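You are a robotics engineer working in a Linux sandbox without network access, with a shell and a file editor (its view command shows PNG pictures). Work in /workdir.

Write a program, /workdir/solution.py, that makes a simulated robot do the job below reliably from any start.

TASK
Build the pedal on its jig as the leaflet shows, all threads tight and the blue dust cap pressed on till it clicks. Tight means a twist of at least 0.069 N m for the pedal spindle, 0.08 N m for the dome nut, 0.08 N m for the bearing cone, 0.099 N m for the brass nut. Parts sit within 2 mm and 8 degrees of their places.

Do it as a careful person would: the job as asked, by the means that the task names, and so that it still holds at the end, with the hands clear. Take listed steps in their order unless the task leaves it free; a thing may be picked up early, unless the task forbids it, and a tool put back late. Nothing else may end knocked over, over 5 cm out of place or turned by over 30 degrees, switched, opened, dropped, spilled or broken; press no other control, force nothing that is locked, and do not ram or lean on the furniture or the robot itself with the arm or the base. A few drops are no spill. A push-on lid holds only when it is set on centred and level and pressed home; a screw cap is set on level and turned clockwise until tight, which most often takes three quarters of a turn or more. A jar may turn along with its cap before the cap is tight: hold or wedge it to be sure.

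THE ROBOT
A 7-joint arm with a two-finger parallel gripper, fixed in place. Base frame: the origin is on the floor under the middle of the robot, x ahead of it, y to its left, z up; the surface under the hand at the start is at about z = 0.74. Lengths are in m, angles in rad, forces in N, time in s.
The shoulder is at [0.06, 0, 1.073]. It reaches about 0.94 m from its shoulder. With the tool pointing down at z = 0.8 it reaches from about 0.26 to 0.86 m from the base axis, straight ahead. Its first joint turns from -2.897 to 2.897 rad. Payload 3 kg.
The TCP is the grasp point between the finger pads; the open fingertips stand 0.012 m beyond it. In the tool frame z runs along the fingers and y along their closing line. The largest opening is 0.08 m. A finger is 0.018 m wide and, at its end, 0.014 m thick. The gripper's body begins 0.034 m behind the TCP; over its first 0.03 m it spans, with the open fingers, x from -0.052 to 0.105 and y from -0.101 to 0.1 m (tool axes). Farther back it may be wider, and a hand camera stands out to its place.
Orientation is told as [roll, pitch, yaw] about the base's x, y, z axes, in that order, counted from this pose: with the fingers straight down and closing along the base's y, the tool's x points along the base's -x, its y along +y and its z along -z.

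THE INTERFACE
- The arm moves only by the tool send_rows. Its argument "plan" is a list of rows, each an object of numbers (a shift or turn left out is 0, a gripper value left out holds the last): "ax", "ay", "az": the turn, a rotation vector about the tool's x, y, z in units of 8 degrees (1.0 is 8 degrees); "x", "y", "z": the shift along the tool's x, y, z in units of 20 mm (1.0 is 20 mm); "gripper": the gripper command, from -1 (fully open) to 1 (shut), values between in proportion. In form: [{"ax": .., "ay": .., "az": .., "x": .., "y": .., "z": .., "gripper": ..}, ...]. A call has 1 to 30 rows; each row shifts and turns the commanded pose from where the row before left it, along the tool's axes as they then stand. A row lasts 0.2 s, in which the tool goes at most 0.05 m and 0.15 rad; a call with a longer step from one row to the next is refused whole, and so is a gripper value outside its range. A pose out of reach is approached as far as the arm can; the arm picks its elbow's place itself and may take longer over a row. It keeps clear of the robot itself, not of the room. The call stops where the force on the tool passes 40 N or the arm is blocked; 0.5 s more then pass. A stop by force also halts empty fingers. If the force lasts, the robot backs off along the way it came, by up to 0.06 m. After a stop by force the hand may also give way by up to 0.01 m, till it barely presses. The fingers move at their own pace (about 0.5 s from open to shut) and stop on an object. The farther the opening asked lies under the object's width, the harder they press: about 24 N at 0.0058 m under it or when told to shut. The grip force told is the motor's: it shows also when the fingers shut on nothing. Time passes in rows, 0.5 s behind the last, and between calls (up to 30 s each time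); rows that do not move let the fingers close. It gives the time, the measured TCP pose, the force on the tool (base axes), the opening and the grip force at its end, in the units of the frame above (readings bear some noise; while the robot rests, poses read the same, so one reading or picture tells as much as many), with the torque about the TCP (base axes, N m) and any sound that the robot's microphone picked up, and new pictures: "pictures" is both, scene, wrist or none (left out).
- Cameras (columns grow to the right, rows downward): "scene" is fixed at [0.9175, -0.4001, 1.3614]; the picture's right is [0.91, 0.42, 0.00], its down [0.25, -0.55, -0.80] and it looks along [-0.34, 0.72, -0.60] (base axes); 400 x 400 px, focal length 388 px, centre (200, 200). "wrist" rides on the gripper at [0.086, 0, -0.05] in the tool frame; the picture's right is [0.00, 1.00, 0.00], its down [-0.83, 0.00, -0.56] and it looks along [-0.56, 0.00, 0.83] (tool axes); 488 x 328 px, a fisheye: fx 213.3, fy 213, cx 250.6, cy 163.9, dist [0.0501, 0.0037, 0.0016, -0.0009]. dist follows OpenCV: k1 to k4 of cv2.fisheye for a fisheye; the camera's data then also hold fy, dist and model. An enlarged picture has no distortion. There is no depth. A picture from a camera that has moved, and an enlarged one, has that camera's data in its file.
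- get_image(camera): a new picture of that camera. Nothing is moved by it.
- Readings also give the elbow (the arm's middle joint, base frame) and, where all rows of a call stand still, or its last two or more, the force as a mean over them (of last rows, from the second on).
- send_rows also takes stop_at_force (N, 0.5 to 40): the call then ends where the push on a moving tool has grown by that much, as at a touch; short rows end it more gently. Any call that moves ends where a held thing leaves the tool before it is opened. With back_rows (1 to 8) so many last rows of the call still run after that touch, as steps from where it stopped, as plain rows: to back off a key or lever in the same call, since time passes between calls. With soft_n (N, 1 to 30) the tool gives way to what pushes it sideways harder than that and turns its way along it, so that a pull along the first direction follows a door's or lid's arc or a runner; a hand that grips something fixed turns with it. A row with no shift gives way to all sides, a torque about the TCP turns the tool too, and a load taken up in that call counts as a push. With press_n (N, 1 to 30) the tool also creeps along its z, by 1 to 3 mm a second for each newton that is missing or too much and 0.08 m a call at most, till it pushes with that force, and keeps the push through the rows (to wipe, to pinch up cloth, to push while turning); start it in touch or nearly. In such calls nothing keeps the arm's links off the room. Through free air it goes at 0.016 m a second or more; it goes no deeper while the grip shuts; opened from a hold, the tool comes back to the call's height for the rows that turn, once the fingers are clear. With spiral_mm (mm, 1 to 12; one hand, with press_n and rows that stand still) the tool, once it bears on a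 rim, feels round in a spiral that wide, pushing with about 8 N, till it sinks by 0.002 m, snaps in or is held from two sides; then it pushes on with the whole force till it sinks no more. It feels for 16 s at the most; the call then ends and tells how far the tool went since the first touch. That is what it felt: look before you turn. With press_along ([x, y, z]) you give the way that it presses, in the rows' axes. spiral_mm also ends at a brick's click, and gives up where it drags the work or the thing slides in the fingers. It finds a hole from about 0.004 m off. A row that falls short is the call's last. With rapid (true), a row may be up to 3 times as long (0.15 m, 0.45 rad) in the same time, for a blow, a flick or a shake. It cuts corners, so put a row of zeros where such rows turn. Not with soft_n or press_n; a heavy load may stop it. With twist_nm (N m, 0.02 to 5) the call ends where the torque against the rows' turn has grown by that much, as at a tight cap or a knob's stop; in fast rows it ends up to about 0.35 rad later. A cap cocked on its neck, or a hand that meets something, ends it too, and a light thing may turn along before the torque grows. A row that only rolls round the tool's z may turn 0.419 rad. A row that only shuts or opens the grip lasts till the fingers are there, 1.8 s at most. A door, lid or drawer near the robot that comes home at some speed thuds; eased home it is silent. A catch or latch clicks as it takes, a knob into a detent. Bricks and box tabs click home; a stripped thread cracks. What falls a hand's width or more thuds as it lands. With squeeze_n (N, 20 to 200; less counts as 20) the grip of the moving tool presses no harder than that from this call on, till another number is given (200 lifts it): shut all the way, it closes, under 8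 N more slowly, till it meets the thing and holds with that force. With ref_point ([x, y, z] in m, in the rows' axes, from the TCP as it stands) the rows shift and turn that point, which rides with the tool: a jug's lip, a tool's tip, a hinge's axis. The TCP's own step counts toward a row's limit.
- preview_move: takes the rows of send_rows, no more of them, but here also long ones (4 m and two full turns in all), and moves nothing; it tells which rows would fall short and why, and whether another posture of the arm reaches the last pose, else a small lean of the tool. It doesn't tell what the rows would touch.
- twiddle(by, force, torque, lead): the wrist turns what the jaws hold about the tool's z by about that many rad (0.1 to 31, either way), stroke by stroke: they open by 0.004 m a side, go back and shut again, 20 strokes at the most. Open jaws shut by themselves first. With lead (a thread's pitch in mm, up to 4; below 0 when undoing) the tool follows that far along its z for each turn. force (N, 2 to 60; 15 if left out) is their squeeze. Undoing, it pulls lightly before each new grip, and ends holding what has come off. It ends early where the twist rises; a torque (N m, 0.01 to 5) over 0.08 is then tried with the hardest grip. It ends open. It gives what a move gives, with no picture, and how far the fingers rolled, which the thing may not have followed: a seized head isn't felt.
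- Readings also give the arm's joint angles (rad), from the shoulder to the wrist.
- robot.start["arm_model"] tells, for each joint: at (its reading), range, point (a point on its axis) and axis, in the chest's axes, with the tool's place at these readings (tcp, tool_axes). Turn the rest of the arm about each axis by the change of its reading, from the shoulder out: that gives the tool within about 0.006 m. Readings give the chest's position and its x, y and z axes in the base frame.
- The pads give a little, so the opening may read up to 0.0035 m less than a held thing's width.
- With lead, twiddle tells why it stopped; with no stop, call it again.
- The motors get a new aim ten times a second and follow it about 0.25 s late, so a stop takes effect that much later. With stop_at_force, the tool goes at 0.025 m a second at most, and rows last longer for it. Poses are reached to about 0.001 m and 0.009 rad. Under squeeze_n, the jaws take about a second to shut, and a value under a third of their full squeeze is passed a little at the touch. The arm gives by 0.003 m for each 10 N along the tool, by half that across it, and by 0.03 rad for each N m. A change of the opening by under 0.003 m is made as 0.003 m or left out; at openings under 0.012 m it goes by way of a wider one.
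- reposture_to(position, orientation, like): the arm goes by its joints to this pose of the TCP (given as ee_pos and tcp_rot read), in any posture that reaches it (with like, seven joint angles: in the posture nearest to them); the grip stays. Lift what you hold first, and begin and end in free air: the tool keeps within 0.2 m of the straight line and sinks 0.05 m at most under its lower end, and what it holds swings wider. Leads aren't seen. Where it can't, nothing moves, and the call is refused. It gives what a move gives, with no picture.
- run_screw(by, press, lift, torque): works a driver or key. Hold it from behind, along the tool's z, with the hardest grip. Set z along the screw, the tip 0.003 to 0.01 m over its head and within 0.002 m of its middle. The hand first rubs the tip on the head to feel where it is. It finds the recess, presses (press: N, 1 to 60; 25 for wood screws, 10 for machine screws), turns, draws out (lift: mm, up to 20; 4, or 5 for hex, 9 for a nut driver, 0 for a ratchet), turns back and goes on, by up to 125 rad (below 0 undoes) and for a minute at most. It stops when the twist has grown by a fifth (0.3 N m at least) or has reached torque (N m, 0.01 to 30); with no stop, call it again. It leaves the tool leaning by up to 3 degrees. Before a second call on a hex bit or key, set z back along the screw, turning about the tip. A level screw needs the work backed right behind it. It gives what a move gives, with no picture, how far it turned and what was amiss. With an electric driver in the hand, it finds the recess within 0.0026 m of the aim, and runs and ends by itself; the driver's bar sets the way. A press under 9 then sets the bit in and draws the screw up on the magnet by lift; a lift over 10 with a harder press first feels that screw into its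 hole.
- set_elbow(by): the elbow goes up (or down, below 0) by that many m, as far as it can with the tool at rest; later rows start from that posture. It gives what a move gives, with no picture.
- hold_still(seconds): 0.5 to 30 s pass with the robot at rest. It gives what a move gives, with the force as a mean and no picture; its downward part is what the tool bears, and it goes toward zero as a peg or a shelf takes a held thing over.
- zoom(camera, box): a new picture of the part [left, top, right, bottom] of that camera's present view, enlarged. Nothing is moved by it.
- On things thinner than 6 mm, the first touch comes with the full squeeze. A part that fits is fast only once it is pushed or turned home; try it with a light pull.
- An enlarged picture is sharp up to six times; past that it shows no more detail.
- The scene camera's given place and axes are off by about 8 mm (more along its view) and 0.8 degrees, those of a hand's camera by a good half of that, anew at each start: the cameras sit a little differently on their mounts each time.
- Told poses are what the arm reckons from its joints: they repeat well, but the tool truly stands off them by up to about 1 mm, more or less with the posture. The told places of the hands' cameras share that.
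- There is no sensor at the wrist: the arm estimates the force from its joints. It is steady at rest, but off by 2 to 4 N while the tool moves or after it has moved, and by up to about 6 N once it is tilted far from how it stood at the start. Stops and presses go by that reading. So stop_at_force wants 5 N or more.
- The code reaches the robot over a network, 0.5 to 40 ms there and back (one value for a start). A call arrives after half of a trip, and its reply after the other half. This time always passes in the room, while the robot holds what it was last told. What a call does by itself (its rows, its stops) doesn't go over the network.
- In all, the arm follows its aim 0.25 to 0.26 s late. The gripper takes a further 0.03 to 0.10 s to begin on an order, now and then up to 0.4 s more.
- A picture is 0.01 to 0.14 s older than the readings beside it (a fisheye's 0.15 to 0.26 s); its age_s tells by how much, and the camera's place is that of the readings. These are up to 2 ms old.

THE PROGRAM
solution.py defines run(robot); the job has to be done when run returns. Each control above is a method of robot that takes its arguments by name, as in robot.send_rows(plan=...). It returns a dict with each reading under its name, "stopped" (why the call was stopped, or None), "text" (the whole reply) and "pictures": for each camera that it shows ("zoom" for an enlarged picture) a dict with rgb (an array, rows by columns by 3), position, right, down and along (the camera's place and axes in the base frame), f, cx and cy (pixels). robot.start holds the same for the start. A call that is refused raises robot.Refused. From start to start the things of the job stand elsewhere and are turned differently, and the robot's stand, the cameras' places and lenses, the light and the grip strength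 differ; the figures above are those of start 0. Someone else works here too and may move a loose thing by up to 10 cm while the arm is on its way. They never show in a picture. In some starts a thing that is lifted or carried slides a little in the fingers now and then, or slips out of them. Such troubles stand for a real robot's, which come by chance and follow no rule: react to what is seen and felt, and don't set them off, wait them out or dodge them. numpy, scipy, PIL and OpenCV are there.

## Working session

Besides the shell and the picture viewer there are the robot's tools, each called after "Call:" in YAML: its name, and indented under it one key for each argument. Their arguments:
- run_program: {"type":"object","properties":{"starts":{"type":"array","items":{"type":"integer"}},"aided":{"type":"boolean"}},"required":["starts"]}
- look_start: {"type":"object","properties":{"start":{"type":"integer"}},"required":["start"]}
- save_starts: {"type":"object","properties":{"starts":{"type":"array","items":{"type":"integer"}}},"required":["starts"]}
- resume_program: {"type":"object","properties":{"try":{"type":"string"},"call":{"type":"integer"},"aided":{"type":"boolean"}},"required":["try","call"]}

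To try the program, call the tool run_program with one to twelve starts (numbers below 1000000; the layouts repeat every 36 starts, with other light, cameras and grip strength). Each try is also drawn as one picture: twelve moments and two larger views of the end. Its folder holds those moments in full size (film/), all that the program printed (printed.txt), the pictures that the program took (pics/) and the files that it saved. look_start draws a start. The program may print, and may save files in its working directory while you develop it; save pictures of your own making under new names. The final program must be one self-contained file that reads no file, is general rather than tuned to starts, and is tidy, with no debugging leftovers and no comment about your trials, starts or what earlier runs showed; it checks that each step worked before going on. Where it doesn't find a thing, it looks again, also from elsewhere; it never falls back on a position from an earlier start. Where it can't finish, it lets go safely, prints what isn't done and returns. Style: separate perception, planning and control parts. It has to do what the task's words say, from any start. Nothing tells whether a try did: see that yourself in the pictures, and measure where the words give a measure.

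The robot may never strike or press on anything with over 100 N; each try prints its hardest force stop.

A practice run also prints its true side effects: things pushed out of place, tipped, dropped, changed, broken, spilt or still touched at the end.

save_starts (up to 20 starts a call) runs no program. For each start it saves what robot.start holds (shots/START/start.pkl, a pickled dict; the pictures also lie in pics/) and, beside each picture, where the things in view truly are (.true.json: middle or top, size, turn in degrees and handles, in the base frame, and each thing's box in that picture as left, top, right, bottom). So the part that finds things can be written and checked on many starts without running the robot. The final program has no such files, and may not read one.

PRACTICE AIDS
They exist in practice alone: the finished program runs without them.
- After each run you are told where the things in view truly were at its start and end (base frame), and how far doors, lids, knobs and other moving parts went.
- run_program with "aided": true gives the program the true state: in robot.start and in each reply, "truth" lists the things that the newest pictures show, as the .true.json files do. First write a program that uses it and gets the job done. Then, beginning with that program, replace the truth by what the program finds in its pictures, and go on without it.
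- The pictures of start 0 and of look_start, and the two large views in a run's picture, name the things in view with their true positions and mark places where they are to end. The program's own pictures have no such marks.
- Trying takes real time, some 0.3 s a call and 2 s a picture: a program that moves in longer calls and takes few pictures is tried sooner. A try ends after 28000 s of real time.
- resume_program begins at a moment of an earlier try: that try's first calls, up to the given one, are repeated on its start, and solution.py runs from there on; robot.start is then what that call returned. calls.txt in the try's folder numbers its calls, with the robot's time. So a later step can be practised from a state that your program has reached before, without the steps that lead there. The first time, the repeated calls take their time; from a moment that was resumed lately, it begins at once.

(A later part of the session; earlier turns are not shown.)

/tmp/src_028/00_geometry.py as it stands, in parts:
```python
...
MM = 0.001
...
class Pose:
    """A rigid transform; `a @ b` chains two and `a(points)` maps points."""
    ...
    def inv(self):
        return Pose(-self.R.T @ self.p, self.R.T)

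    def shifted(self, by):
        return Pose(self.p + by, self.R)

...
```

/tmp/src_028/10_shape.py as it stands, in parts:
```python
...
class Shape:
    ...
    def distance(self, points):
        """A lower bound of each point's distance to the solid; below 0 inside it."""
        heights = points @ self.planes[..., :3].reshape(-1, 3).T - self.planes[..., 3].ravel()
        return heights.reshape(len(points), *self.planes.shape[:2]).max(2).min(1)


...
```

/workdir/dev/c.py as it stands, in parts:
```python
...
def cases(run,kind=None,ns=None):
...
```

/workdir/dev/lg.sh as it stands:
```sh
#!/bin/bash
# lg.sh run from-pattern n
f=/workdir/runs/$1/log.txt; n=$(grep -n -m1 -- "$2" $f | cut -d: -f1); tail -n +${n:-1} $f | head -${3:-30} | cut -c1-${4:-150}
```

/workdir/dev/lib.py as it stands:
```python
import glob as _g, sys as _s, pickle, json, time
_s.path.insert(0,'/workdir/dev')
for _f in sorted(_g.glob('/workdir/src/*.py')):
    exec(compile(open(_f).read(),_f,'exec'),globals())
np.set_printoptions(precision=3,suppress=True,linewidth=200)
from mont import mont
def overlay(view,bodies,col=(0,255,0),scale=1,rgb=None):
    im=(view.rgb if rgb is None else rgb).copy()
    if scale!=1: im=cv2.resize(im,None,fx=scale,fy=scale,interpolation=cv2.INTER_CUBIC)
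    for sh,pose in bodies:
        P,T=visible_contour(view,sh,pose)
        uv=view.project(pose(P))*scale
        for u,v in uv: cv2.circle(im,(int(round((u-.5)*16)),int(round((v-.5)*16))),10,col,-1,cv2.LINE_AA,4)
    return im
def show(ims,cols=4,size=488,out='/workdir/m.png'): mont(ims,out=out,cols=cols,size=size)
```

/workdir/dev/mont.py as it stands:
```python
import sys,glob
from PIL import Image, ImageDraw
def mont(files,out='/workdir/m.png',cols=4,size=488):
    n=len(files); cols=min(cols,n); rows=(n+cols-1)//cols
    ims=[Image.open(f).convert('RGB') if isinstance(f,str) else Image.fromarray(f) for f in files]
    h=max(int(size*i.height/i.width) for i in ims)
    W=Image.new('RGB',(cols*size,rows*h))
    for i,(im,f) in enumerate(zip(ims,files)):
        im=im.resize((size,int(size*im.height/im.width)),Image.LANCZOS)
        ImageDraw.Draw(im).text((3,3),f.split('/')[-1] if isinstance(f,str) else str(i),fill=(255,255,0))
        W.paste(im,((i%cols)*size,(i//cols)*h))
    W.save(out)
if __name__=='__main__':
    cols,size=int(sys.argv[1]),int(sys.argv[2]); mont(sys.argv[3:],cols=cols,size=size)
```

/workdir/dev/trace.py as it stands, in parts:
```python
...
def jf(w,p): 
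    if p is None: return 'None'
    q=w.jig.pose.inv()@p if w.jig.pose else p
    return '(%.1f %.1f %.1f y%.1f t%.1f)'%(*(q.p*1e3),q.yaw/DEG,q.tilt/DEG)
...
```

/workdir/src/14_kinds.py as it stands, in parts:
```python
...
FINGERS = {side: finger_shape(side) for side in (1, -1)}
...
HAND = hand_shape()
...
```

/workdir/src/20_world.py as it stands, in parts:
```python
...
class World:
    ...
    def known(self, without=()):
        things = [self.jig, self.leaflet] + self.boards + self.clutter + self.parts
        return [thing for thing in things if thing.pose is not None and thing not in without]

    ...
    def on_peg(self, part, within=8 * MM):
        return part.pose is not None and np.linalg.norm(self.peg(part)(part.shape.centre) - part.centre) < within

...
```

```bash
cd /workdir; cat src/64_scout.py src/38_close.py
```

```text
# Places of the camera and middles of its pictures for an overview (jig's frame), a second choice after the first.
OVERVIEWS = ([((0.22, -0.18), 0.12, 0.62), ((-0.02, -0.18), -0.02, 0.76), ((-0.26, -0.18), -0.2, 0.62)],
             [((0.32, 0.03), 0.18, 0.62), ((0.05, 0.02), 0, 0.9), ((-0.32, 0.03), -0.3, 0.62)])
# Heading (from the jig's y axis), lean, distance and height of the camera for each calibration view.
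JIG_VIEWS = ((0, 20, 0.19, 0.19), (55, 0, 0.1, 0.2), (105, 0, 0.1, 0.19), (0, 0, 0.09, 0.19), (-55, 0, 0.1, 0.2),
             (-105, 0, 0.1, 0.19))


class Scout:
    """Moves the camera about and keeps the picture of the world up to date."""

    def __init__(self, robot, hand):
        self.robot, self.hand = robot, hand
        self.arm, self.planner, self.world = hand.arm, hand.planner, hand.world
        self.eye = Eye(robot, self.arm)

    def stand(self, eye, yaw, lean=0.0):
        """Takes the camera to a point or near it, if it can."""
        station = self.planner.station(self.planner.space(), eye, yaw, lean)
        if station:
            self.hand.travel(*station, 0.08)
        return bool(station)

    def picture(self, points, margin=6 * MM):
        view = self.eye.close(points, margin)
        if view is None:
            raise Trouble('the camera cannot see the place')
        return view

    def sightings(self):
        """Places where the jig seems to be: in the scene picture, then in pictures from around the robot."""
        level = self.world.level
        yield spot_jig(View(self.robot.get_image(camera='scene')['pictures']['scene']), level)
        for bearing in np.array([40, 0, 80, -40, -80]) * DEG:
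            if self.stand(0.45 * along(bearing) + (level + 0.42) * Z, bearing):
                yield spot_jig(self.eye.wide(), level)

    def find_jig(self):
        for fit, point in self.sightings():
            bearing = heading(point)
            if fit > 0.25 and self.stand(point - 0.15 * along(bearing) + 0.38 * Z, bearing):
                view = self.eye.panorama(upright(point, bearing), (0.28, 0.28))
                score, pose = search(JIG, [view], [Pose(point, R) for R in attitudes(JIG)], 0.045, level=True)
                if score > LIKELY:
                    self.world.jig.pose = pose
                    return
        raise Trouble('the jig was not found')

    def overview(self, stations):
        jig, views = self.world.jig.pose, []
        for place, middle, width in stations:
            if self.stand(jig([*place, 0.39]), jig.yaw + math.pi / 2):
                views.append(self.eye.panorama(jig @ Pose([middle, 0.06, 0]), (width, 0.62)))
        return views

    def calibrate(self):
        """Looks at the jig from several sides and at the fingers, and solves for the camera and the arm."""
        arm, jig, jig_views, finger_views = self.arm, self.world.jig, [], []
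        for opening, sides in ((0.02, [0]), (0.05, [1, -1]), (0.08, [1, -1])):
            arm.grip(opening)
            finger_views += [self.picture(arm.pose(side * (opening / 2 + 0.006) * Y), 0.022) for side in sides]
        for extra in (0, 25):
            for turn, lean, distance, height in JIG_VIEWS:
                yaw = jig.pose.yaw + (90 + turn + extra) * DEG
                if self.stand(jig.pose.p - distance * along(yaw) + height * Z, yaw, lean * DEG):
                    jig_views.append(self.picture(jig.pose(JIG.shape.hull), 12 * MM))
            jig.pose = arm.calibration.solve(jig.pose, jig_views, finger_views)
            if len(jig_views) > 3 and edge_support(JIG.shape, jig.pose, jig_views)[0] > 0.55:
                self.world.level = jig.pose.p[2]
                return
        raise Trouble('the camera could not be calibrated')

    def first_survey(self):
        """Finds the jig and what stands around it, calibrates, and then finds the parts."""
        world, views = self.world, []
        self.find_jig()
        for stations in OVERVIEWS:
            views += self.overview(stations)
            if find_fixtures(world, views):
                break
        else:
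            raise Trouble('the boards and the leaflet were not found')
        for part in world.parts:
            part.pose = world.peg(part)
        self.calibrate()
        for view in views:
            self.arm.calibration.apply(view)
        self.survey(views)

    def survey(self, views=None):
        """Finds the boards and the loose parts anew, from a second side if any is missing."""
        world = self.world
        views = views or self.overview(OVERVIEWS[0])
        for part in filter(world.on_peg, world.loose()):
            part.pose = None
        find_fixtures(world, views)
        find_parts(world, views, world.loose())
        missing = [part for part in world.loose() if part.pose is None]
        if missing:
            find_parts(world, views + self.overview(OVERVIEWS[1]), missing)

    def visit(self, points, other_eye=None):
        """A near picture of some points from a good side."""
        viewpoint = self.planner.viewpoint(self.planner.space(), points, self.arm.joints, other_eye)
        if viewpoint is None:
            raise Trouble('there is no place to look from')
        self.hand.travel(*viewpoint, 0.08)
        return self.picture(points, 12 * MM)

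    def look_at(self, part):
        """Takes a part's pose anew from near views, and gives those."""
        views, points = [], part.pose(part.shape.sample)
        while len(views) < 3:
            views.append(self.visit(points, views[-1].pose.p if views else None))
            score, pose, flat = examine(self.world, part, views)
            if score > (LIKELY if len(views) > 1 else SURE if flat else 1):
                part.pose = pose
                return views
        part.pose = None
        raise Trouble(f'the {part.name} is not where it was')

    def confirm(self, part, views):
        """From above a part, refines its pose with one more view."""
        view = self.picture(part.pose(part.shape.hull))
        score, pose, _ = polish(self.world, part, part.pose, views + [view])
        alone, count = likeness(part.kind, pose, [view], self.world.bodies([part]))
        if score < LIKELY or (count > 30 and alone < 0.7 * LIKELY):
            raise Trouble(f'the {part.name} has moved')
        part.pose, planned = pose, part.pose
        if not alike(part.kind, pose, planned, 0.2):
            raise Trouble(f'the {part.name} lies otherwise than it seemed')

    def review_hold(self, views=()):
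        """Measures how the part sits in the jaws; gives whether that has changed much."""
        hand, shape, grip = self.hand, self.hand.part.shape, self.hand.grip
        self.arm.settle()
        view = self.picture((self.arm.pose @ grip.hold)(shape.hull), 6 * MM + 0.3 * shape.radius)
        hold = measure_hold(hand.part.kind, grip.hold, grip.contact, [view, *views], self.world.bodies())
        hand.grip = Grip(hold, hold.inv()(grip.hold(grip.contact)), grip.width)
        shift = np.linalg.norm(hold(grip.contact) - grip.hold(grip.contact))
        return shift > 1.5 * MM or hold.gap(grip.hold)[1] > 3 * DEG

    def review_entry(self, step):
        """Looks at the held part and at the mouth of its mate.

        Gives whether the part has slid in the jaws, how well the mouth shows, and the step's entry pose.
        """
        hand, world, mate = self.hand, self.world, self.world.mate(step)
        self.arm.settle()
        mouth, corners = world.seat(step, step.entry).p, mate.pose(mate.shape.hull)
        rim = corners[corners[:, 2] > corners[:, 2].max() - 5 * MM] if step.rocks else []
        view = self.picture([mouth - 0.012 * Z, mouth + 0.018 * Z, *rim], 0.012)
        slid = self.review_hold([view])
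        others = world.bodies([mate]) + [(hand.part.shape, view.tool @ hand.grip.hold)]
        return slid, *measure_seat(world, step, [view], others)

    def locate(self, part, step, views, expected):
        """The likeness and pose of a part on the line of its seat, once that line has been checked."""
        world = self.world
        if step.x:
            others = world.bodies([world.mate(step), part]) + [(part.shape, world.seat(step, expected))]
            world.move_mate(step, measure_seat(world, step, views, others)[1])
        return find_in_line(world, part, step, views, expected)

    def inspect(self, part, step, expected):
        """Finds a part on the line of its seat, from two sides or, if in doubt, from three."""
        world = self.world
        heights = (step.seat, expected + 6 if part.pose else step.entry)
        points = np.vstack([world.seat(step, height)(part.shape.sample) for height in heights])
        views = [self.visit(points)]
        for _ in range(2):
            views.append(self.visit(points, views[-1].pose.p))
            score, pose = self.locate(part, step, views, expected)
            if score > SURE and abs(world.height(pose) - expected) < 1.2:
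                break
        part.pose = pose if score > LIKELY else None


FINE = (1.5, 1, 0.7, 0.5, 0.35)     # mm within which edges are sought, round by round
DOUBT = 0.09    # by how much an unexpected pose has to fit better than the expected one


def polish(world, part, pose, views):
    """Refines a part's pose, taking it to rest flat on something unless the views speak against that.

    Gives the likeness, the pose and whether it is plain that the part rests so.
    """
    others, shape = world.bodies([part]), part.shape
    turn = 0.4 if part.kind.keyed and world.on_peg(part) else 8
    free = fit_pose(shape, pose, views, (2, 2, 2, 5, 5, 8), others, FINE)
    results = [(likeness(part.kind, free, views, others)[0] - DOUBT, free, False)]
    for guess in (pose, free):
        flat = world.settled(part, guess, views[-1].pose.p - guess(shape.centre))
        if flat:
            flat = fit_pose(shape, flat, views, (2, 2, 0.8, 0.2, 0.2, turn), others, FINE)
            results.append((likeness(part.kind, flat, views, others)[0], flat, True))
    score, pose, plain = max(results, key=rating)
    if part.kind.boxy:
        pose, lead = likeliest_flip(shape, pose, views, others)
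        plain = plain and lead > 8
    return score, pose, plain


def likeliest_flip(shape, pose, views, others):
    """Of the four poses that fill the same box, the one with the most edges confirmed, and its lead."""
    flips = [pose @ Pose().turned(math.pi * axis, shape.centre) for axis in (0 * X, X, Y, Z)]
    evidence = [sum((edge_hits(view, shape, flip, others)[0] - 0.3).sum() for view in views) for flip in flips]
    return flips[np.argmax(evidence)], np.diff(sorted(evidence))[-1]


def examine(world, part, views):
    """Finds a part in near views of the place where it was; gives what `polish` gives."""
    guesses, found, eye = [part.pose], [part.pose], views[0].pose.p
    if world.on_peg(part, 0.03):
        found += [world.peg(part), find_on_peg(world, part, views)[1]]
    if not world.on_peg(part):
        guesses += resting_poses(part.kind, eye, unit(part.centre - eye), world)
    found.append(search(part.kind, views, guesses, 5 * MM, world.bodies([part]))[1])
    return max((polish(world, part, pose, views) for pose in found), key=rating)


def measure_hold(kind, hold, contact, views, others):
    """How a part sits in the jaws now, given how it sat and the point at which they touch it."""
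    shape, tool = kind.shape, views[0].tool

    def fitted(pose, spread, prior):
        pose = fit_pose(shape, pose, views, spread, others, FINE, prior, tool.R, contact)
        return edge_support(shape, pose, views, others)[0], pose

    expected = tool @ hold
    firm = fitted(expected, (0.45, 0.15, 0.3, 0.5, 1.2, 0.5), expected)
    matcher = Matcher(kind, views[:1], expected(shape.centre), 0.012, max(MM, shape.radius / 40), others)
    slides = matcher.step * lattice(0, 0, math.ceil(0.012 / matcher.step))
    tilted = [expected.turned(angle * DEG * tool.R[:, 1], expected(contact)) for angle in range(-45, 46, 3)]
    guess = max((matcher.best(pose, slides) for pose in tilted), key=rating)[1]
    slid = fitted(guess, (1.5, 0.15, 5, 0.5, 15, 0.5), expected)
    return tool.inv() @ (slid if slid[0] > firm[0] + DOUBT else firm)[1]


def measure_seat(world, step, views, others):
    """How well near views show the mouth of a step's mate, and the step's entry pose as it shows there."""
    mate, seat = world.mate(step), world.seat(step, step.entry)
    mouth = mate.pose.inv() @ seat
    start = world.nominal(STEPS[step.mate]) if step.rocks else mate.pose
    play = 1.5 * MM * (lattice(2, 1, 0) @ seat.R.T if step.rocks else lattice(0, 0, 0))
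    spread = (1, 1, 0.05, 0.3, 0.3, 3 if step.rocks else 0.1)
    fits = [fit_pose(mate.shape, start.shifted(shift), views, spread, others, FINE, pivot=mouth.p) for shift in play]
    support, seen = max(((edge_support(mate.shape, pose, views, others)[0], pose) for pose in fits), key=rating)
    seen = (seen if support > LIKELY else start) @ mouth
    return support, upright([*seen.p[:2], seat.p[2]], seen.yaw)


def find_in_line(world, part, step, views, expected):
    """Looks for a part on the line of its seat: upright at about the expected height, unless the views
    speak against that. Gives the likeness and the pose."""
    kind, shape, others, seat = part.kind, part.shape, world.bodies([part]), world.seat(step, expected)
    yaws = [Pose(R=rot(angle * DEG * Z)) for angle in ((0, 15, 30, 45) if kind.period == 60 else (0,))]

    def fitted(pose, spread):
        pose = fit_pose(shape, pose, views, spread, others, FINE)
        return likeness(kind, pose, views, others)[0], pose

    if step.thread or step.snaps:
        slack = 0.5 if step.rocks and len(views) > 1 else 0.1
        near = [fitted(seat.shifted(rise * MM * Z) @ yaw, (slack, slack, 1.5, 0.3, 0.3, 10))
                for yaw in yaws for rise in (-1, 0, 1)]
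    else:
        play = 1.5 * MM * lattice(1 if step.x else 0, 0, 0) @ seat.R.T
        near = [fitted(seat.shifted(shift), (1, 1, 0.03, *[1 if step.x else 0.1] * 2, 5)) for shift in play]
    span = (step.entry + 3 - step.seat) * MM
    matcher = Matcher(kind, views, world.seat(step)(shape.centre) + span / 2 * Z, span, MM, others)
    bases = [world.seat(step).shifted(share * span * Z) @ yaw for share in steps(span, 8 * MM) for yaw in yaws]
    guesses = sorted((matcher.best(base, MM * lattice(3, 3, 4)) for base in bases), key=rating)[-2:]
    far = [fitted(matcher.climb(*guess, 6 * DEG)[1], (1.5, 1.5, 2, 8, 8, 10)) for guess in guesses]
    return max(near + [(score - DOUBT, pose) for score, pose in far if world.height(pose) > step.seat - 1], key=rating)
```

```bash
cd /workdir; dev/lg.sh 031_start40 'awkward' 70 170; ls runs/031_start40/*.jpg; python3 dev/mont.py 3 400 runs/031_start43/o007* runs/031_start43/o010* runs/031_start43/o011* runs/031_start43/film/*1[01].png; ls runs/031_start43/film
```

```text
  40  54 awkward ['dome nut', 'dome nut']
  66  57  look #2 dome nut s0.85 flat (31.4 90.9 0.8 y52.1 t0.2) moved 2.4 0.2s
  66  57  plan transfer dome nut c1.5 w11 pad[4 8] pick f-97 l-5 o21 > f173 l-5 z0 o21 0.5s
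  76  62  conf #3 s0.84 alone 0.80/176 flat (32.0 91.1 0.3 y-7.7 t0.1) d [ 0.6 -0.3 -0.6]
  78  64  align 2 [ 0.3 -0.  -0.3] 0.3deg
  83  68  took o10.1/11.0 F38 off [-0.6  0.   0.2]
  89  71  hold #4 s0.69 d [ 0.19 -0.   -0.13] [ 0.1 -0.  -0. ] o10.1
  91  73  align 2 [ 0.3 -0.1  0.2] 0.1deg
  93  74  release (-60.8 -119.6 0.5 y-95.9 t0.2)
  98  79  look #5 dome nut s0.83 flat (-60.4 -119.4 0.3 y-95.3 t0.2) moved 0.4 0.2s
 102  82  look #6 dome nut s0.86 flat (10.7 21.4 10.8 y123.0 t0.2) moved 0.3 0.3s
 102  82  plan transfer dome nut NONE 0.4s
 102  82  plan transfer dome nut NONE 0.3s
 102  82  plan transfer dome nut NONE 0.3s
 102  82  plan transfer dome nut NONE 0.3s
 102  82  plan transfer dome nut NONE 0.3s
 102  82  plan transfer dome nut NONE 0.2s
 107  85  look #7 reflector s0.78 flat (130.0 -19.6 7.2 y-0.7 t0.0) moved 4.4 0.3s
 107  85  plan sweep dome nut c9.5 w4 pad[0 4] pick f89 l0 o14 > f45 l0 z11 o12 5.8s
 119  88 TROUBLE the reflector has moved o14.3 F0.1
 119  88  conf #8 s0.42 alone 0.11/83 FREE (128.7 -20.7 5.9 y-179.7 t0.1) d [-1.7  0.2 -1.3]
 120  89 awkward ['dome nut']
 136  92  look #9 dome nut s0.85 flat (10.9 21.5 11.0 y123.3 t0.2) moved 0.3 0.3s
 136  92  plan transfer dome nut NONE 0.3s
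 136  92  plan transfer dome nut NONE 0.3s
 136  92  plan transfer dome nut NONE 0.3s
 136  92  plan transfer dome nut NONE 0.3s
 136  92  plan transfer dome nut NONE 0.3s
 136  92  plan transfer dome nut NONE 0.2s
 141  95  look #10 reflector s0.77 flat (129.9 -19.5 7.3 y-0.6 t0.0) moved 0.2 0.3s
 141  95  plan sweep dome nut c9.5 w4 pad[0 4] pick f89 l0 o14 > f45 l0 z11 o12 6.2s
 153  98 TROUBLE the reflector has moved o13.7 F0.1
 153  98  conf #11 s0.43 alone 0.14/85 FREE (128.4 -20.7 6.2 y-179.7 t0.6) d [-1.6  0.2 -1.1]
 154  99 awkward ['dome nut']
 170 102  look #12 dome nut s0.85 flat (10.9 21.6 11.1 y63.2 t0.2) moved 0.2 0.3s
 170 102  plan transfer dome nut NONE 0.3s
 170 102  plan transfer dome nut NONE 0.3s
 170 102  plan transfer dome nut NONE 0.3s
 170 102  plan transfer dome nut NONE 0.3s
 170 102  plan transfer dome nut NONE 0.3s
 170 102  plan transfer dome nut NONE 0.2s
 176 105  look #13 reflector s0.76 flat (129.9 -19.7 7.4 y-0.5 t0.0) moved 0.2 0.3s
 176 105  plan sweep dome nut c10.1 w4 pad[0 4] pick f89 l0 o14 > f45 l0 z11 o12 6.0s
 187 108 TROUBLE the reflector has moved o13.9 F0.1
 187 108  conf #14 s0.38 alone 0.11/128 FREE (127.8 -21.9 6.1 y-178.4 t1.1) d [-2.5  0.  -1.2]
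 188 109 awkward ['dome nut']
 202 112  look #15 dome nut s0.89 flat (11.1 20.7 11.1 y62.5 t0.2) moved 1.0 0.3s
 202 112  plan transfer dome nut NONE 0.3s
 202 112  plan transfer dome nut NONE 0.3s
 202 112  plan transfer dome nut NONE 0.3s
 202 112  plan transfer dome nut NONE 0.3s
 202 112  plan transfer dome nut NONE 0.3s
 202 112  plan transfer dome nut NONE 0.2s
 208 115  look #16 reflector s0.84 flat (131.7 -16.6 9.0 y2.0 t0.1) moved 4.0 0.3s
 208 115  plan sweep dome nut c10.1 w4 pad[0 4] pick f92 l0 o14 > f45 l0 z11 o12 5.5s
 220 121  conf #17 s0.75 alone 0.79/116 flat (131.9 -17.4 9.8 y0.8 t0.2) d [-0.4 -0.7  0.8]
 229 126  align 5 [ 0.1 -0.5 -2.1] 0.2deg
 235 130  took o3.4/3.7 F20 off [ 0.6  0.  -0.2]
 244 134  hold #18 s0.96 d [-0.09  0.03  0.06] [1.  1.  0.1] o3.4
 248 138  align 4 [0.3 0.1 0.6] 0.3deg
 258 145  hold #19 s0.87 d [-0.21 -0.07  0.05] [-0.9 -0.   0.5] o3.4
 262 149  align 4 [ 0.1 -0.1  0.5] 0.4deg
 264 150   * send_rows z82.6 F [-0.9, 0.1, 2.8] o3.4 stopped in row 7: TOUCH
 264 150  lower short 15.8 [-0.9, 0.1, 2.8] [ 0.78  0.82 -0.43  1.6   0.44  0.82 -0.66]
 267 154  hold #20 s0.96 d [-0.11 -0.06 -0.  ] [-0.3 -0.2  0.2] o3.4
 277 166  align 12 [0.1 0.  0.3] 1.1deg
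 280 167  lower short 2.1 [-1.9, -2.4, 6.7] [ 0.76  0.83 -0.41  1.6   0.46  0.8  -0.67]
 280 167  release (131.5 -17.7 11.9 y-179.1 t1.3)
 287 172  look #21 dome nut s0.16 flat (-18.7 65.0 5.4 y70.3 t90.0) moved 8.2 0.2s
 291 175  look #22 dome nut s0.20 flat (-29.5 64.9 5.4 y137.1 t90.0) moved 7.1 0.4s
runs/031_start40/o001_survey.jpg
runs/031_start40/o002_look_dome_nut.jpg
runs/031_start40/o003_conf_dome_nut.jpg
runs/031_start40/o004_hold_dome_nut.jpg
runs/031_start40/o005_look_dome_nut.jpg
runs/031_start40/o006_look_dome_nut.jpg
runs/031_start40/o007_look_reflector.jpg
runs/031_start40/o008_conf_reflector.jpg
runs/031_start40/o009_look_dome_nut.jpg
runs/031_start40/o010_look_reflector.jpg
runs/031_start40/o011_conf_reflector.jpg
runs/031_start40/o012_look_dome_nut.jpg
runs/031_start40/o013_look_reflector.jpg
runs/031_start40/o014_conf_reflector.jpg
runs/031_start40/o015_look_dome_nut.jpg
runs/031_start40/o016_look_reflector.jpg
runs/031_start40/o017_conf_reflector.jpg
runs/031_start40/o018_hold_reflector.jpg
runs/031_start40/o019_hold_reflector.jpg
runs/031_start40/o020_hold_reflector.jpg
runs/031_start40/o021_look_dome_nut.jpg
runs/031_start40/o022_look_dome_nut.jpg
runs/031_start40/o023_look_dome_nut.jpg
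00_0s.png
01_11s.png
02_33s.png
03_45s.png
04_78s.png
05_89s.png
06_107s.png
07_122s.png
08_145s.png
09_169s.png
10_204s.png
11_225s.pngTraceback (most recent call last):
  File "/workdir/dev/mont.py", line 14, in <module>
    cols,size=int(sys.argv[1]),int(sys.argv[2]); mont(sys.argv[3:],cols=cols,size=size)
                                                 ~~~~^^^^^^^^^^^^^^^^^^^^^^^^^^^^^^^^^^
  File "/workdir/dev/mont.py", line 5, in mont
    ims=[Image.open(f).convert('RGB') if isinstance(f,str) else Image.fromarray(f) for f in files]
         ~~~~~~~~~~^^^
    fp = builtins.open(filename, "rb")
FileNotFoundError: [Errno 2] No such file or directory: 'runs/031_start43/film/*1[01].png'
```

View /workdir/m.png

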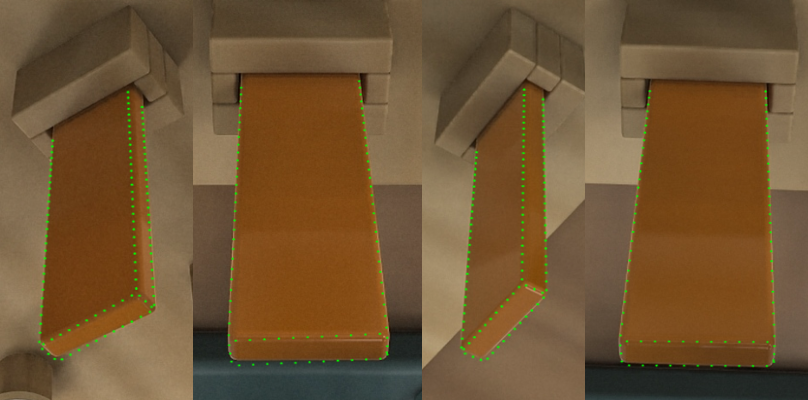

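```bash
cd /workdir; python3 dev/mont.py 4 400 runs/031_start43/o007* runs/031_start43/o010* runs/031_start43/o011* runs/031_start40/o007* runs/031_start40/o008* runs/031_start40/o016* runs/031_start40/o017* runs/031_start40/o021*
```

```text
(no output)
```

View /workdir/m.png

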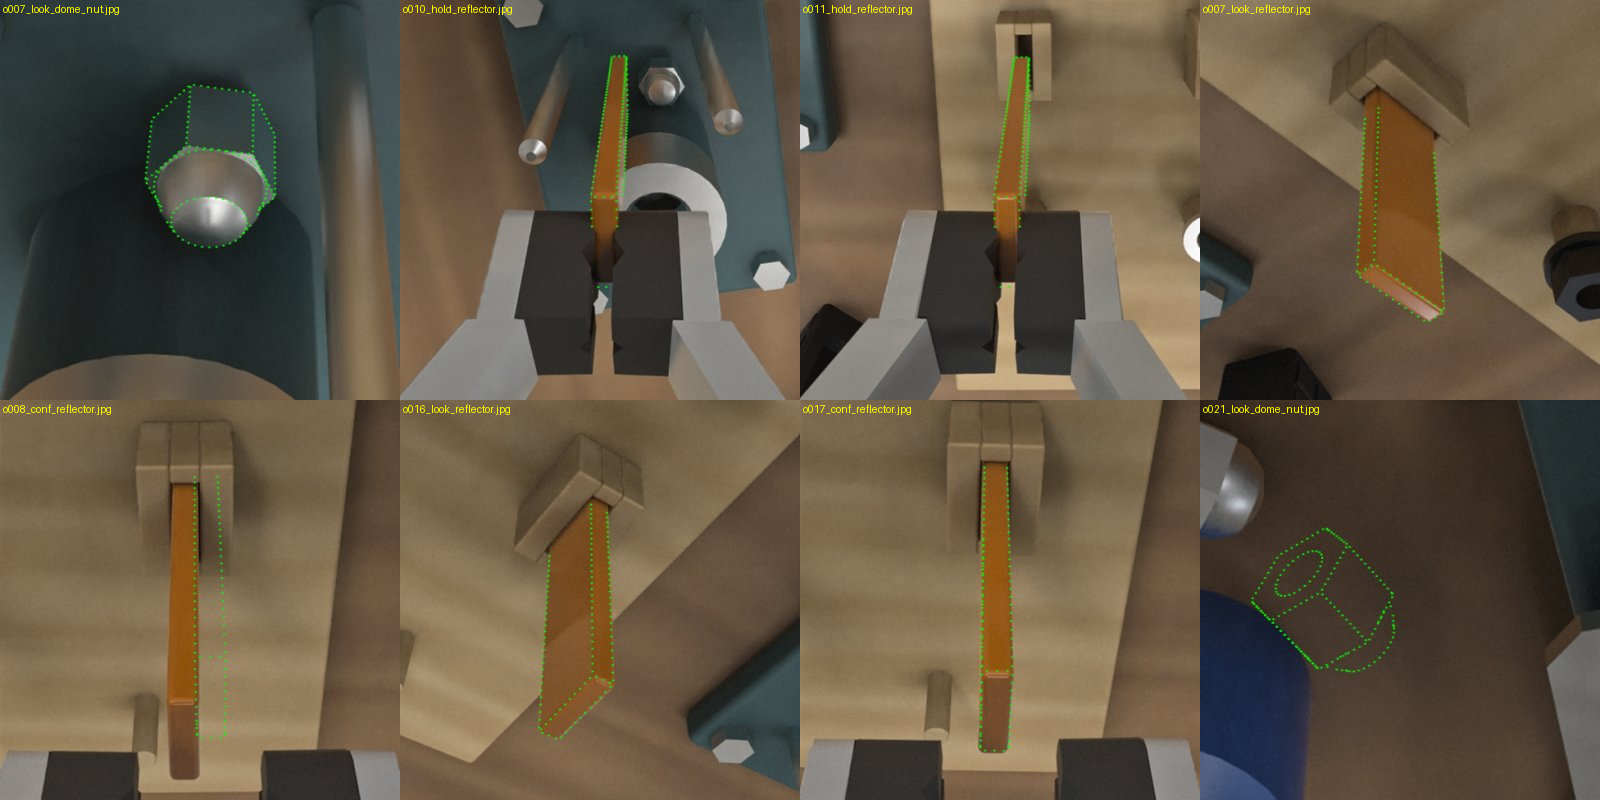

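```bash
cd /workdir; cat dev/c.py; cat dev/q6.py; cat src/12_models.py | sed -n 1,60p; cat src/20_world.py
```

```text
import sys; sys.path.insert(0,'/workdir/dev')
from lib import *
_t=open('/workdir/dev/trace.py').read()
exec(_t[:_t.index('ST=')]); exec(_t[_t.index('def ov('):_t.index('def pk(')]); exec(_t[_t.index('def unpk'):_t.index('LAST=99')])
def cases(run,kind=None,ns=None):
    with open(f'/workdir/runs/{run}/cases.pkl','rb') as f:
        while True:
            try: c=pickle.load(f)
            except Exception: return
            if (kind is None or c['kind']==kind) and (ns is None or c['n'] in ns):
                w=restore(World(),c['world']); d={k:unpk(v) for k,v in c.items() if k!='world'}; d['w']=w
                if 'part' in d: d['part']=w.parts[d['part']]
                if 'step' in d: d['step']=STEPS[d['step']]
                yield d
def runs(pre): return sorted(x.split('/')[-1] for x in _g.glob(f'/workdir/runs/{pre}*'))
import glob as _g
from s4 import *
from p1 import desc
exec(open('/workdir/dev/trace.py').read().split('ST=')[0])
for i,at in ((4,None),(7,None),(4,(27.4,1.1)),(4,(45,3)),(4,(25,-24)),(7,(48,-12))):
    vs,w,cal=loadw(i); pl=Planner(w,cal.kinematics)
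    nut=min([p for p in w.parts if p.name=='dome nut'],key=lambda p:np.linalg.norm(p.centre-w.jig.pose.p))
    nut.pose=w.jig.pose@upright(np.array([*at,10])*MM,0.3) if at else w.settled(nut,nut.pose)
    for n in range(3):
        t=time.time(); pad=[p for p in w.parts if p.name=='reflector'][0]; plan=pl.sweep(nut,pad); print(i,jf(w,nut.pose),desc(w,plan),'%.1fs'%(time.time()-t))
        if not plan: break
        push=plan.place.onward[-1].p-plan.place.tool.p; print('   blade',jf(w,plan.place.tool@plan.grip.hold),'push',np.round(push@w.jig.pose.R*1e3))
        nut.pose=nut.pose.shifted(push-2.5*MM*unit(push)); nut.pose=w.settled(nut,nut.pose); p=pl.transfer(nut); print('   then',jf(w,nut.pose),desc(w,p))
        if p: break
def plate_into(shape, z0, z1):
    """The outline that both end plates share."""
    half, side, cut, bulge = 48, 14.1, 4, 17
    shape.solid(box(96, 28.2, cut=cut), z0, box(96, 28.2, cut=cut), z1)
    shape.solid(ngon(12, bulge), z0, ngon(12, bulge), z1)
    meet, angle = math.sqrt(bulge ** 2 - side ** 2), math.asin(side / bulge) / DEG
    for z, k in itertools.product((z0, z1), (1, -1)):
        path = [(meet, -side), (half - cut, -side), (half, cut - side), (half, side - cut),
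                (half - cut, side), (meet, side)]
        for a, b in zip(path, path[1:]):
            shape.line((k * a[0], a[1], z), (k * b[0], b[1], z))
        shape.circle(bulge, z, span=(k * angle, k * (180 - angle))[::k])
    return shape


def ring_shape(outer, inner, z0, z1, spacing=1.0):
    return Shape(spacing).lathe([(outer, z0), (outer, z1)]).circle(inner, z0).circle(inner, z1)


def rod_plate_shape():
    shape = plate_into(Shape(), 4.5, 7).circle(5.8, 7).lathe([(13.4, 0), (13.4, 4.5)], rims=[0]).circle(12, 0)
    for x in (-30, 30):
        shape.prism(box(5.8, 5.8, (x, 0)), 7, 75.5, lower=False)
        shape.lathe([(2.95, 75.5), (2.95, 84.8), (2, 85.8)], (x, 0), rims=[2])
    return shape.done()


def cup_plate_shape():
    shape = plate_into(Shape(), 0, 2.5).lathe([(13.4, 2.5), (13.4, 5.8)], rims=[1]).circle(12.05, 5.8)
    for z in (0, 2.5):
        shape.circle(3.4, z, (-30, 0)).circle(3.4, z, (30, 0))
    return shape.circle(5.3, 0).done()


def block_shape():
    """The origin lies in the square hole, the slot is on the +x side and open at the top."""
    half = [(-11, -10.5), (-9.5, -12), (16.2, -12), (17.7, -10.5)]
    slot = [(17.7, -6), (15.7, -6), (15.7, -8.4), (11, -8.4)]
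    mirrored = [(x, -y) for x, y in (half + slot)[::-1]]
    shape = Shape().outline(half + mirrored[4:], 0).outline(half + slot + mirrored, 69.8)
    shape.outline(box(6.8, 6.8), 0).outline(box(6.8, 6.8), 69.8)
    wall = [(10, -12), *half[2:], (17.7, -8.4), (10, -8.4)]
    pieces = [([*half[:2], (11, -12), (11, 12), *mirrored[-2:]], 69.8), (rect(10, 17.7, -9, 9), 11.2)]
    for polygon in (wall, rect(15.7, 17.7, -9, -6)):
        pieces += [(polygon, 69.8), ([(x, -y) for x, y in polygon[::-1]], 69.8)]
    for polygon, top in pieces:
        shape.solid(polygon, 0, polygon, top)
    for x, y in rect(-10.3, 17, -11.8, 11.8):
        shape.line((x, y, 0), (x, y, 69.8))
    for y in (-6, 6):
        shape.line((17.7, y, 11.2), (17.7, y, 69.8))
    return shape.line((17.7, -6, 11.2), (17.7, 6, 11.2)).done()


def jig_shape():
    shape = Shape(2.0).solid(box(112, 74), 0, box(112, 74), 10)
    shape.lathe([(16, 10), (16, 32.3), (16, 46.3)], rims=[1, 2])
    for x, y in itertools.product((-48.8, 48.8), (-28.9, 28.9)):
        shape.prism(hexagon(10.3, (x, y)), 10, 14.4, lower=False, sides=False)
    for y in (-17.1, 17.1):

class Thing:
    """Something on the bench. It has no pose while its place is unknown."""

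    def __init__(self, name, kind, pose=None, deck=None, home=None):
        self.name, self.kind, self.shape, self.pose = name, kind, kind.shape, pose
        self.deck = deck    # half length, half width and height of a flat top that things can stand on
        self.home = home    # the board that has a peg for it, and its place there

    @property
    def centre(self):
        return self.pose(self.shape.centre)

    def uprightness(self, pose):
        """1 if it is the right way up in that pose, 0 if it lies and -1 if it is upside down."""
        return abs(pose.R[2, 2]) if self.kind.reversible else pose.R[2, 2]


class World:
    """What the robot knows of the bench."""

    def __init__(self):
        self.level = 0.74
        self.jig = Thing('jig', JIG, deck=(0.056, 0.037, 0.01))
        self.leaflet = Thing('leaflet', LEAFLET)
        self.boards = [Thing('board', kind, deck=(0.087, 0.117, 0.01)) for kind in BOARDS]
        self.clutter = []
        self.built = []         # the parts of the steps that are done
        self.table = None       # the corners of the table's top
        self.parts = [Thing(name, KINDS[name], home=(board, np.array(place) * MM))
                      for board, stock in zip(self.boards, STOCK) for name, *place in stock]

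    def known(self, without=()):
        things = [self.jig, self.leaflet] + self.boards + self.clutter + self.parts
        return [thing for thing in things if thing.pose is not None and thing not in without]

    def bodies(self, without=()):
        return [(thing.shape, thing.pose) for thing in self.known(without)]

    def floor(self, points):
        """Height of the table, board or jig base under each point."""
        heights = np.full(np.shape(points)[:-1], self.level)
        for thing in [self.jig] + self.boards:
            if thing.pose is not None:
                local = (points - thing.pose.p) @ thing.pose.R
                heights[(np.abs(local[..., :2]) < thing.deck[:2]).all(-1)] = self.level + thing.deck[2]
        return heights

    def taken(self, part, pose):
        """Whether another part fills the room that this one would take in that pose."""
        core = pose(part.shape.core)
        return any(np.mean(other.shape.distance(other.pose.inv()(core)) < 0) > 0.6
                   for other in self.parts if other is not part and other.pose is not None)

    def bears(self, part, pose):
        """Whether the part could lie there, on the table or on something that stands on it."""
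        corners = pose(part.shape.hull)
        on_table = cv2.pointPolygonTest(np.float32(self.table[:, :2]), pose(part.shape.centre)[:2], True) > -6 * MM
        return on_table and -6 * MM < (corners[:, 2] - self.floor(corners)).min() < 6 * MM

    def loose(self):
        return [part for part in self.parts if part not in self.built]

    def fixed(self):
        return [self.jig, self.leaflet] + self.boards + self.built

    def part_for(self, step):
        return next(part for part in self.loose() if part.name == step.part)

    def peg(self, part):
        board, place = part.home
        return board.pose @ Pose(place)

    def on_peg(self, part, within=8 * MM):
        return part.pose is not None and np.linalg.norm(self.peg(part)(part.shape.centre) - part.centre) < within

    def mate(self, step):
        return self.jig if step.mate is None else self.built[step.mate]

    def seat(self, step, height=None):
        """The pose of a step's part in line with its mate's mouth, at its seat or another height (mm)."""
        mate = self.mate(step).pose
        mouth = mate([step.x * MM, 0, self.level + step.entry * MM - mate.p[2]])
        height = step.seat if height is None else height
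        yaw = mate.yaw if self.mate(step).kind.period else self.jig.pose.yaw
        return upright([*mouth[:2], self.level + height * MM], yaw + step.turn * DEG)

    def move_mate(self, step, entry):
        """Notes that the step's entry has been seen at that pose, if its mate is one that can move."""
        if step.rocks:
            mate = self.mate(step)
            mate.pose = entry @ self.seat(step, step.entry).inv() @ mate.pose

    def nominal(self, step):
        """The seat of a step's part if nothing had any play."""
        mate = self.jig.pose if step.mate is None else self.nominal(STEPS[step.mate])
        return upright([*mate(step.x * MM * X)[:2], self.level + step.seat * MM], mate.yaw + step.turn * DEG)

    def height(self, pose):
        """Of a pose above the bench, in mm."""
        return (pose.p[2] - self.level) / MM

    def in_line(self, part, step, below):
        """Whether the part stands in line with its seat, with its foot under that height."""
        if part.pose is None:
            return False
        off = np.linalg.norm((part.centre - self.nominal(step)(part.shape.centre))[:2])
        return (off < (4.5 if step.x or step.thread else 2.5) * MM and part.pose.tilt < (15 if step.thread else 8) * DEG
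                and step.seat - 2 < self.height(part.pose) < below)

    def support(self, part, point):
        """The height of what a part would rest on at that point: a peg of its kind, or the floor."""
        pegs = [self.peg(other).p for other in self.parts if other.kind is part.kind]
        return next((peg[2] for peg in pegs if np.linalg.norm((peg - point)[:2]) < 6 * MM), self.floor(point))

    def settled(self, part, pose, sight=Z):
        """The nearest pose along a line of sight in which the part rests flat on something, or None."""
        centre = pose(part.shape.centre)
        R = turn_onto(pose.R @ part.kind.nearest_rest(pose.R[2]), Z) @ pose.R
        if part.kind.keyed and self.on_peg(part):
            R = self.peg(part).R
        pose = Pose(centre - R @ part.shape.centre, R)
        lowest = pose(part.shape.hull)[:, 2].min()
        for reach in sorted(np.arange(-24, 25, 2) * MM, key=abs):
            height = self.support(part, centre + reach * sight / sight[2])
            if abs(lowest + reach - height) < 1.1 * MM:
                return pose.shifted((height - lowest) * sight / sight[2])
        return None
```

```bash
cd /workdir/dev; sed -n 60,66p ../src/12_models.py; cat > q7.py <<'E'
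from c import *
c=next(cases('031_start43','hold',[10])); w=c['w']; v=c['views'][0]; T=v.tool; h=c['out']; sh=c['part'].shape
print('tool',jf(w,T),'blade',jf(w,T@h))
nut=[p for p in w.parts if p.name=='dome nut' and not w.on_peg(p)][0]; print(jf(w,nut.pose))
pts=w.jig.pose(w.jig.shape.skin); npts=nut.pose(nut.shape.skin)
for z in (84,80,78.9,76,72.8):
    t=T.shifted((0.74+z*MM-T.p[2])*Z)
    d=lambda s,p,P:(lambda a:(round(a.min()*1e3,1),np.round(w.jig.pose.inv()(P[a.argmin()])*1e3,1)))(s.distance(p.inv()(P)))
    print(z,jf(w,t@h),'blade/jig',d(sh,t@h,pts[pts[:,2]>0.7505]),'blade/nut',d(sh,t@h,npts)[0],'fing',[d(FINGERS[s],t@Pose(s*v.opening/2*Y),pts) for s in FINGERS],'hand',[ (th.name,d(HAND,t,th.pose(th.shape.skin))[0]) for th in w.known() if d(HAND,t,th.pose(th.shape.skin))[0]<12])
E
python3 q7.py
```

```text
    for y in (-17.1, 17.1):
        shape.lathe([(2.45, 10), (2.45, 69.5), (0.8, 71.5)], (36, y), rims=[])
    return shape.done()


def finger_shape(side):
    """One finger in the tool's frame, with the jaws shut."""
tool (19.6 6.3 88.1 y-10.0 t160.0) blade (28.1 5.0 27.2 y-99.1 t0.3)
(21.9 -5.3 10.4 y-130.0 t0.2)
84 (28.1 5.0 22.9 y-99.1 t0.3) blade/jig (np.float64(4.5), array([15.3,  2.7, 21.2])) blade/nut 4.6 fing [(np.float64(6.3), array([ 35.3, -16.7,  71.5])), (np.float64(4.3), array([35.2, 17.1, 71.5]))] hand []
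80 (28.1 5.0 18.9 y-99.1 t0.3) blade/jig (np.float64(4.5), array([15.3,  2.7, 15.6])) blade/nut 2.9 fing [(np.float64(4.8), array([ 33.5, -17.1,  69.5])), (np.float64(1.4), array([35.2, 17.1, 71.5]))] hand []
78.9 (28.1 5.0 17.8 y-99.1 t0.3) blade/jig (np.float64(4.5), array([15.3,  2.7, 15.6])) blade/nut 2.9 fing [(np.float64(5.2), array([ 33.5, -17.1,  69.5])), (np.float64(0.8), array([33.6, 17.1, 69.5]))] hand []
76 (28.1 5.0 14.9 y-99.1 t0.3) blade/jig (np.float64(4.5), array([15.3,  2.7, 12.8])) blade/nut 2.9 fing [(np.float64(5.2), array([ 33.6, -17.1,  66.5])), (np.float64(0.6), array([33.6, 17.1, 69.5]))] hand []
72.8 (28.1 5.0 11.7 y-99.1 t0.3) blade/jig (np.float64(4.5), array([15.3,  2.7, 12.8])) blade/nut 2.9 fing [(np.float64(5.3), array([ 33.5, -17.1,  63.6])), (np.float64(0.6), array([33.5, 17.1, 66.5]))] hand []
```

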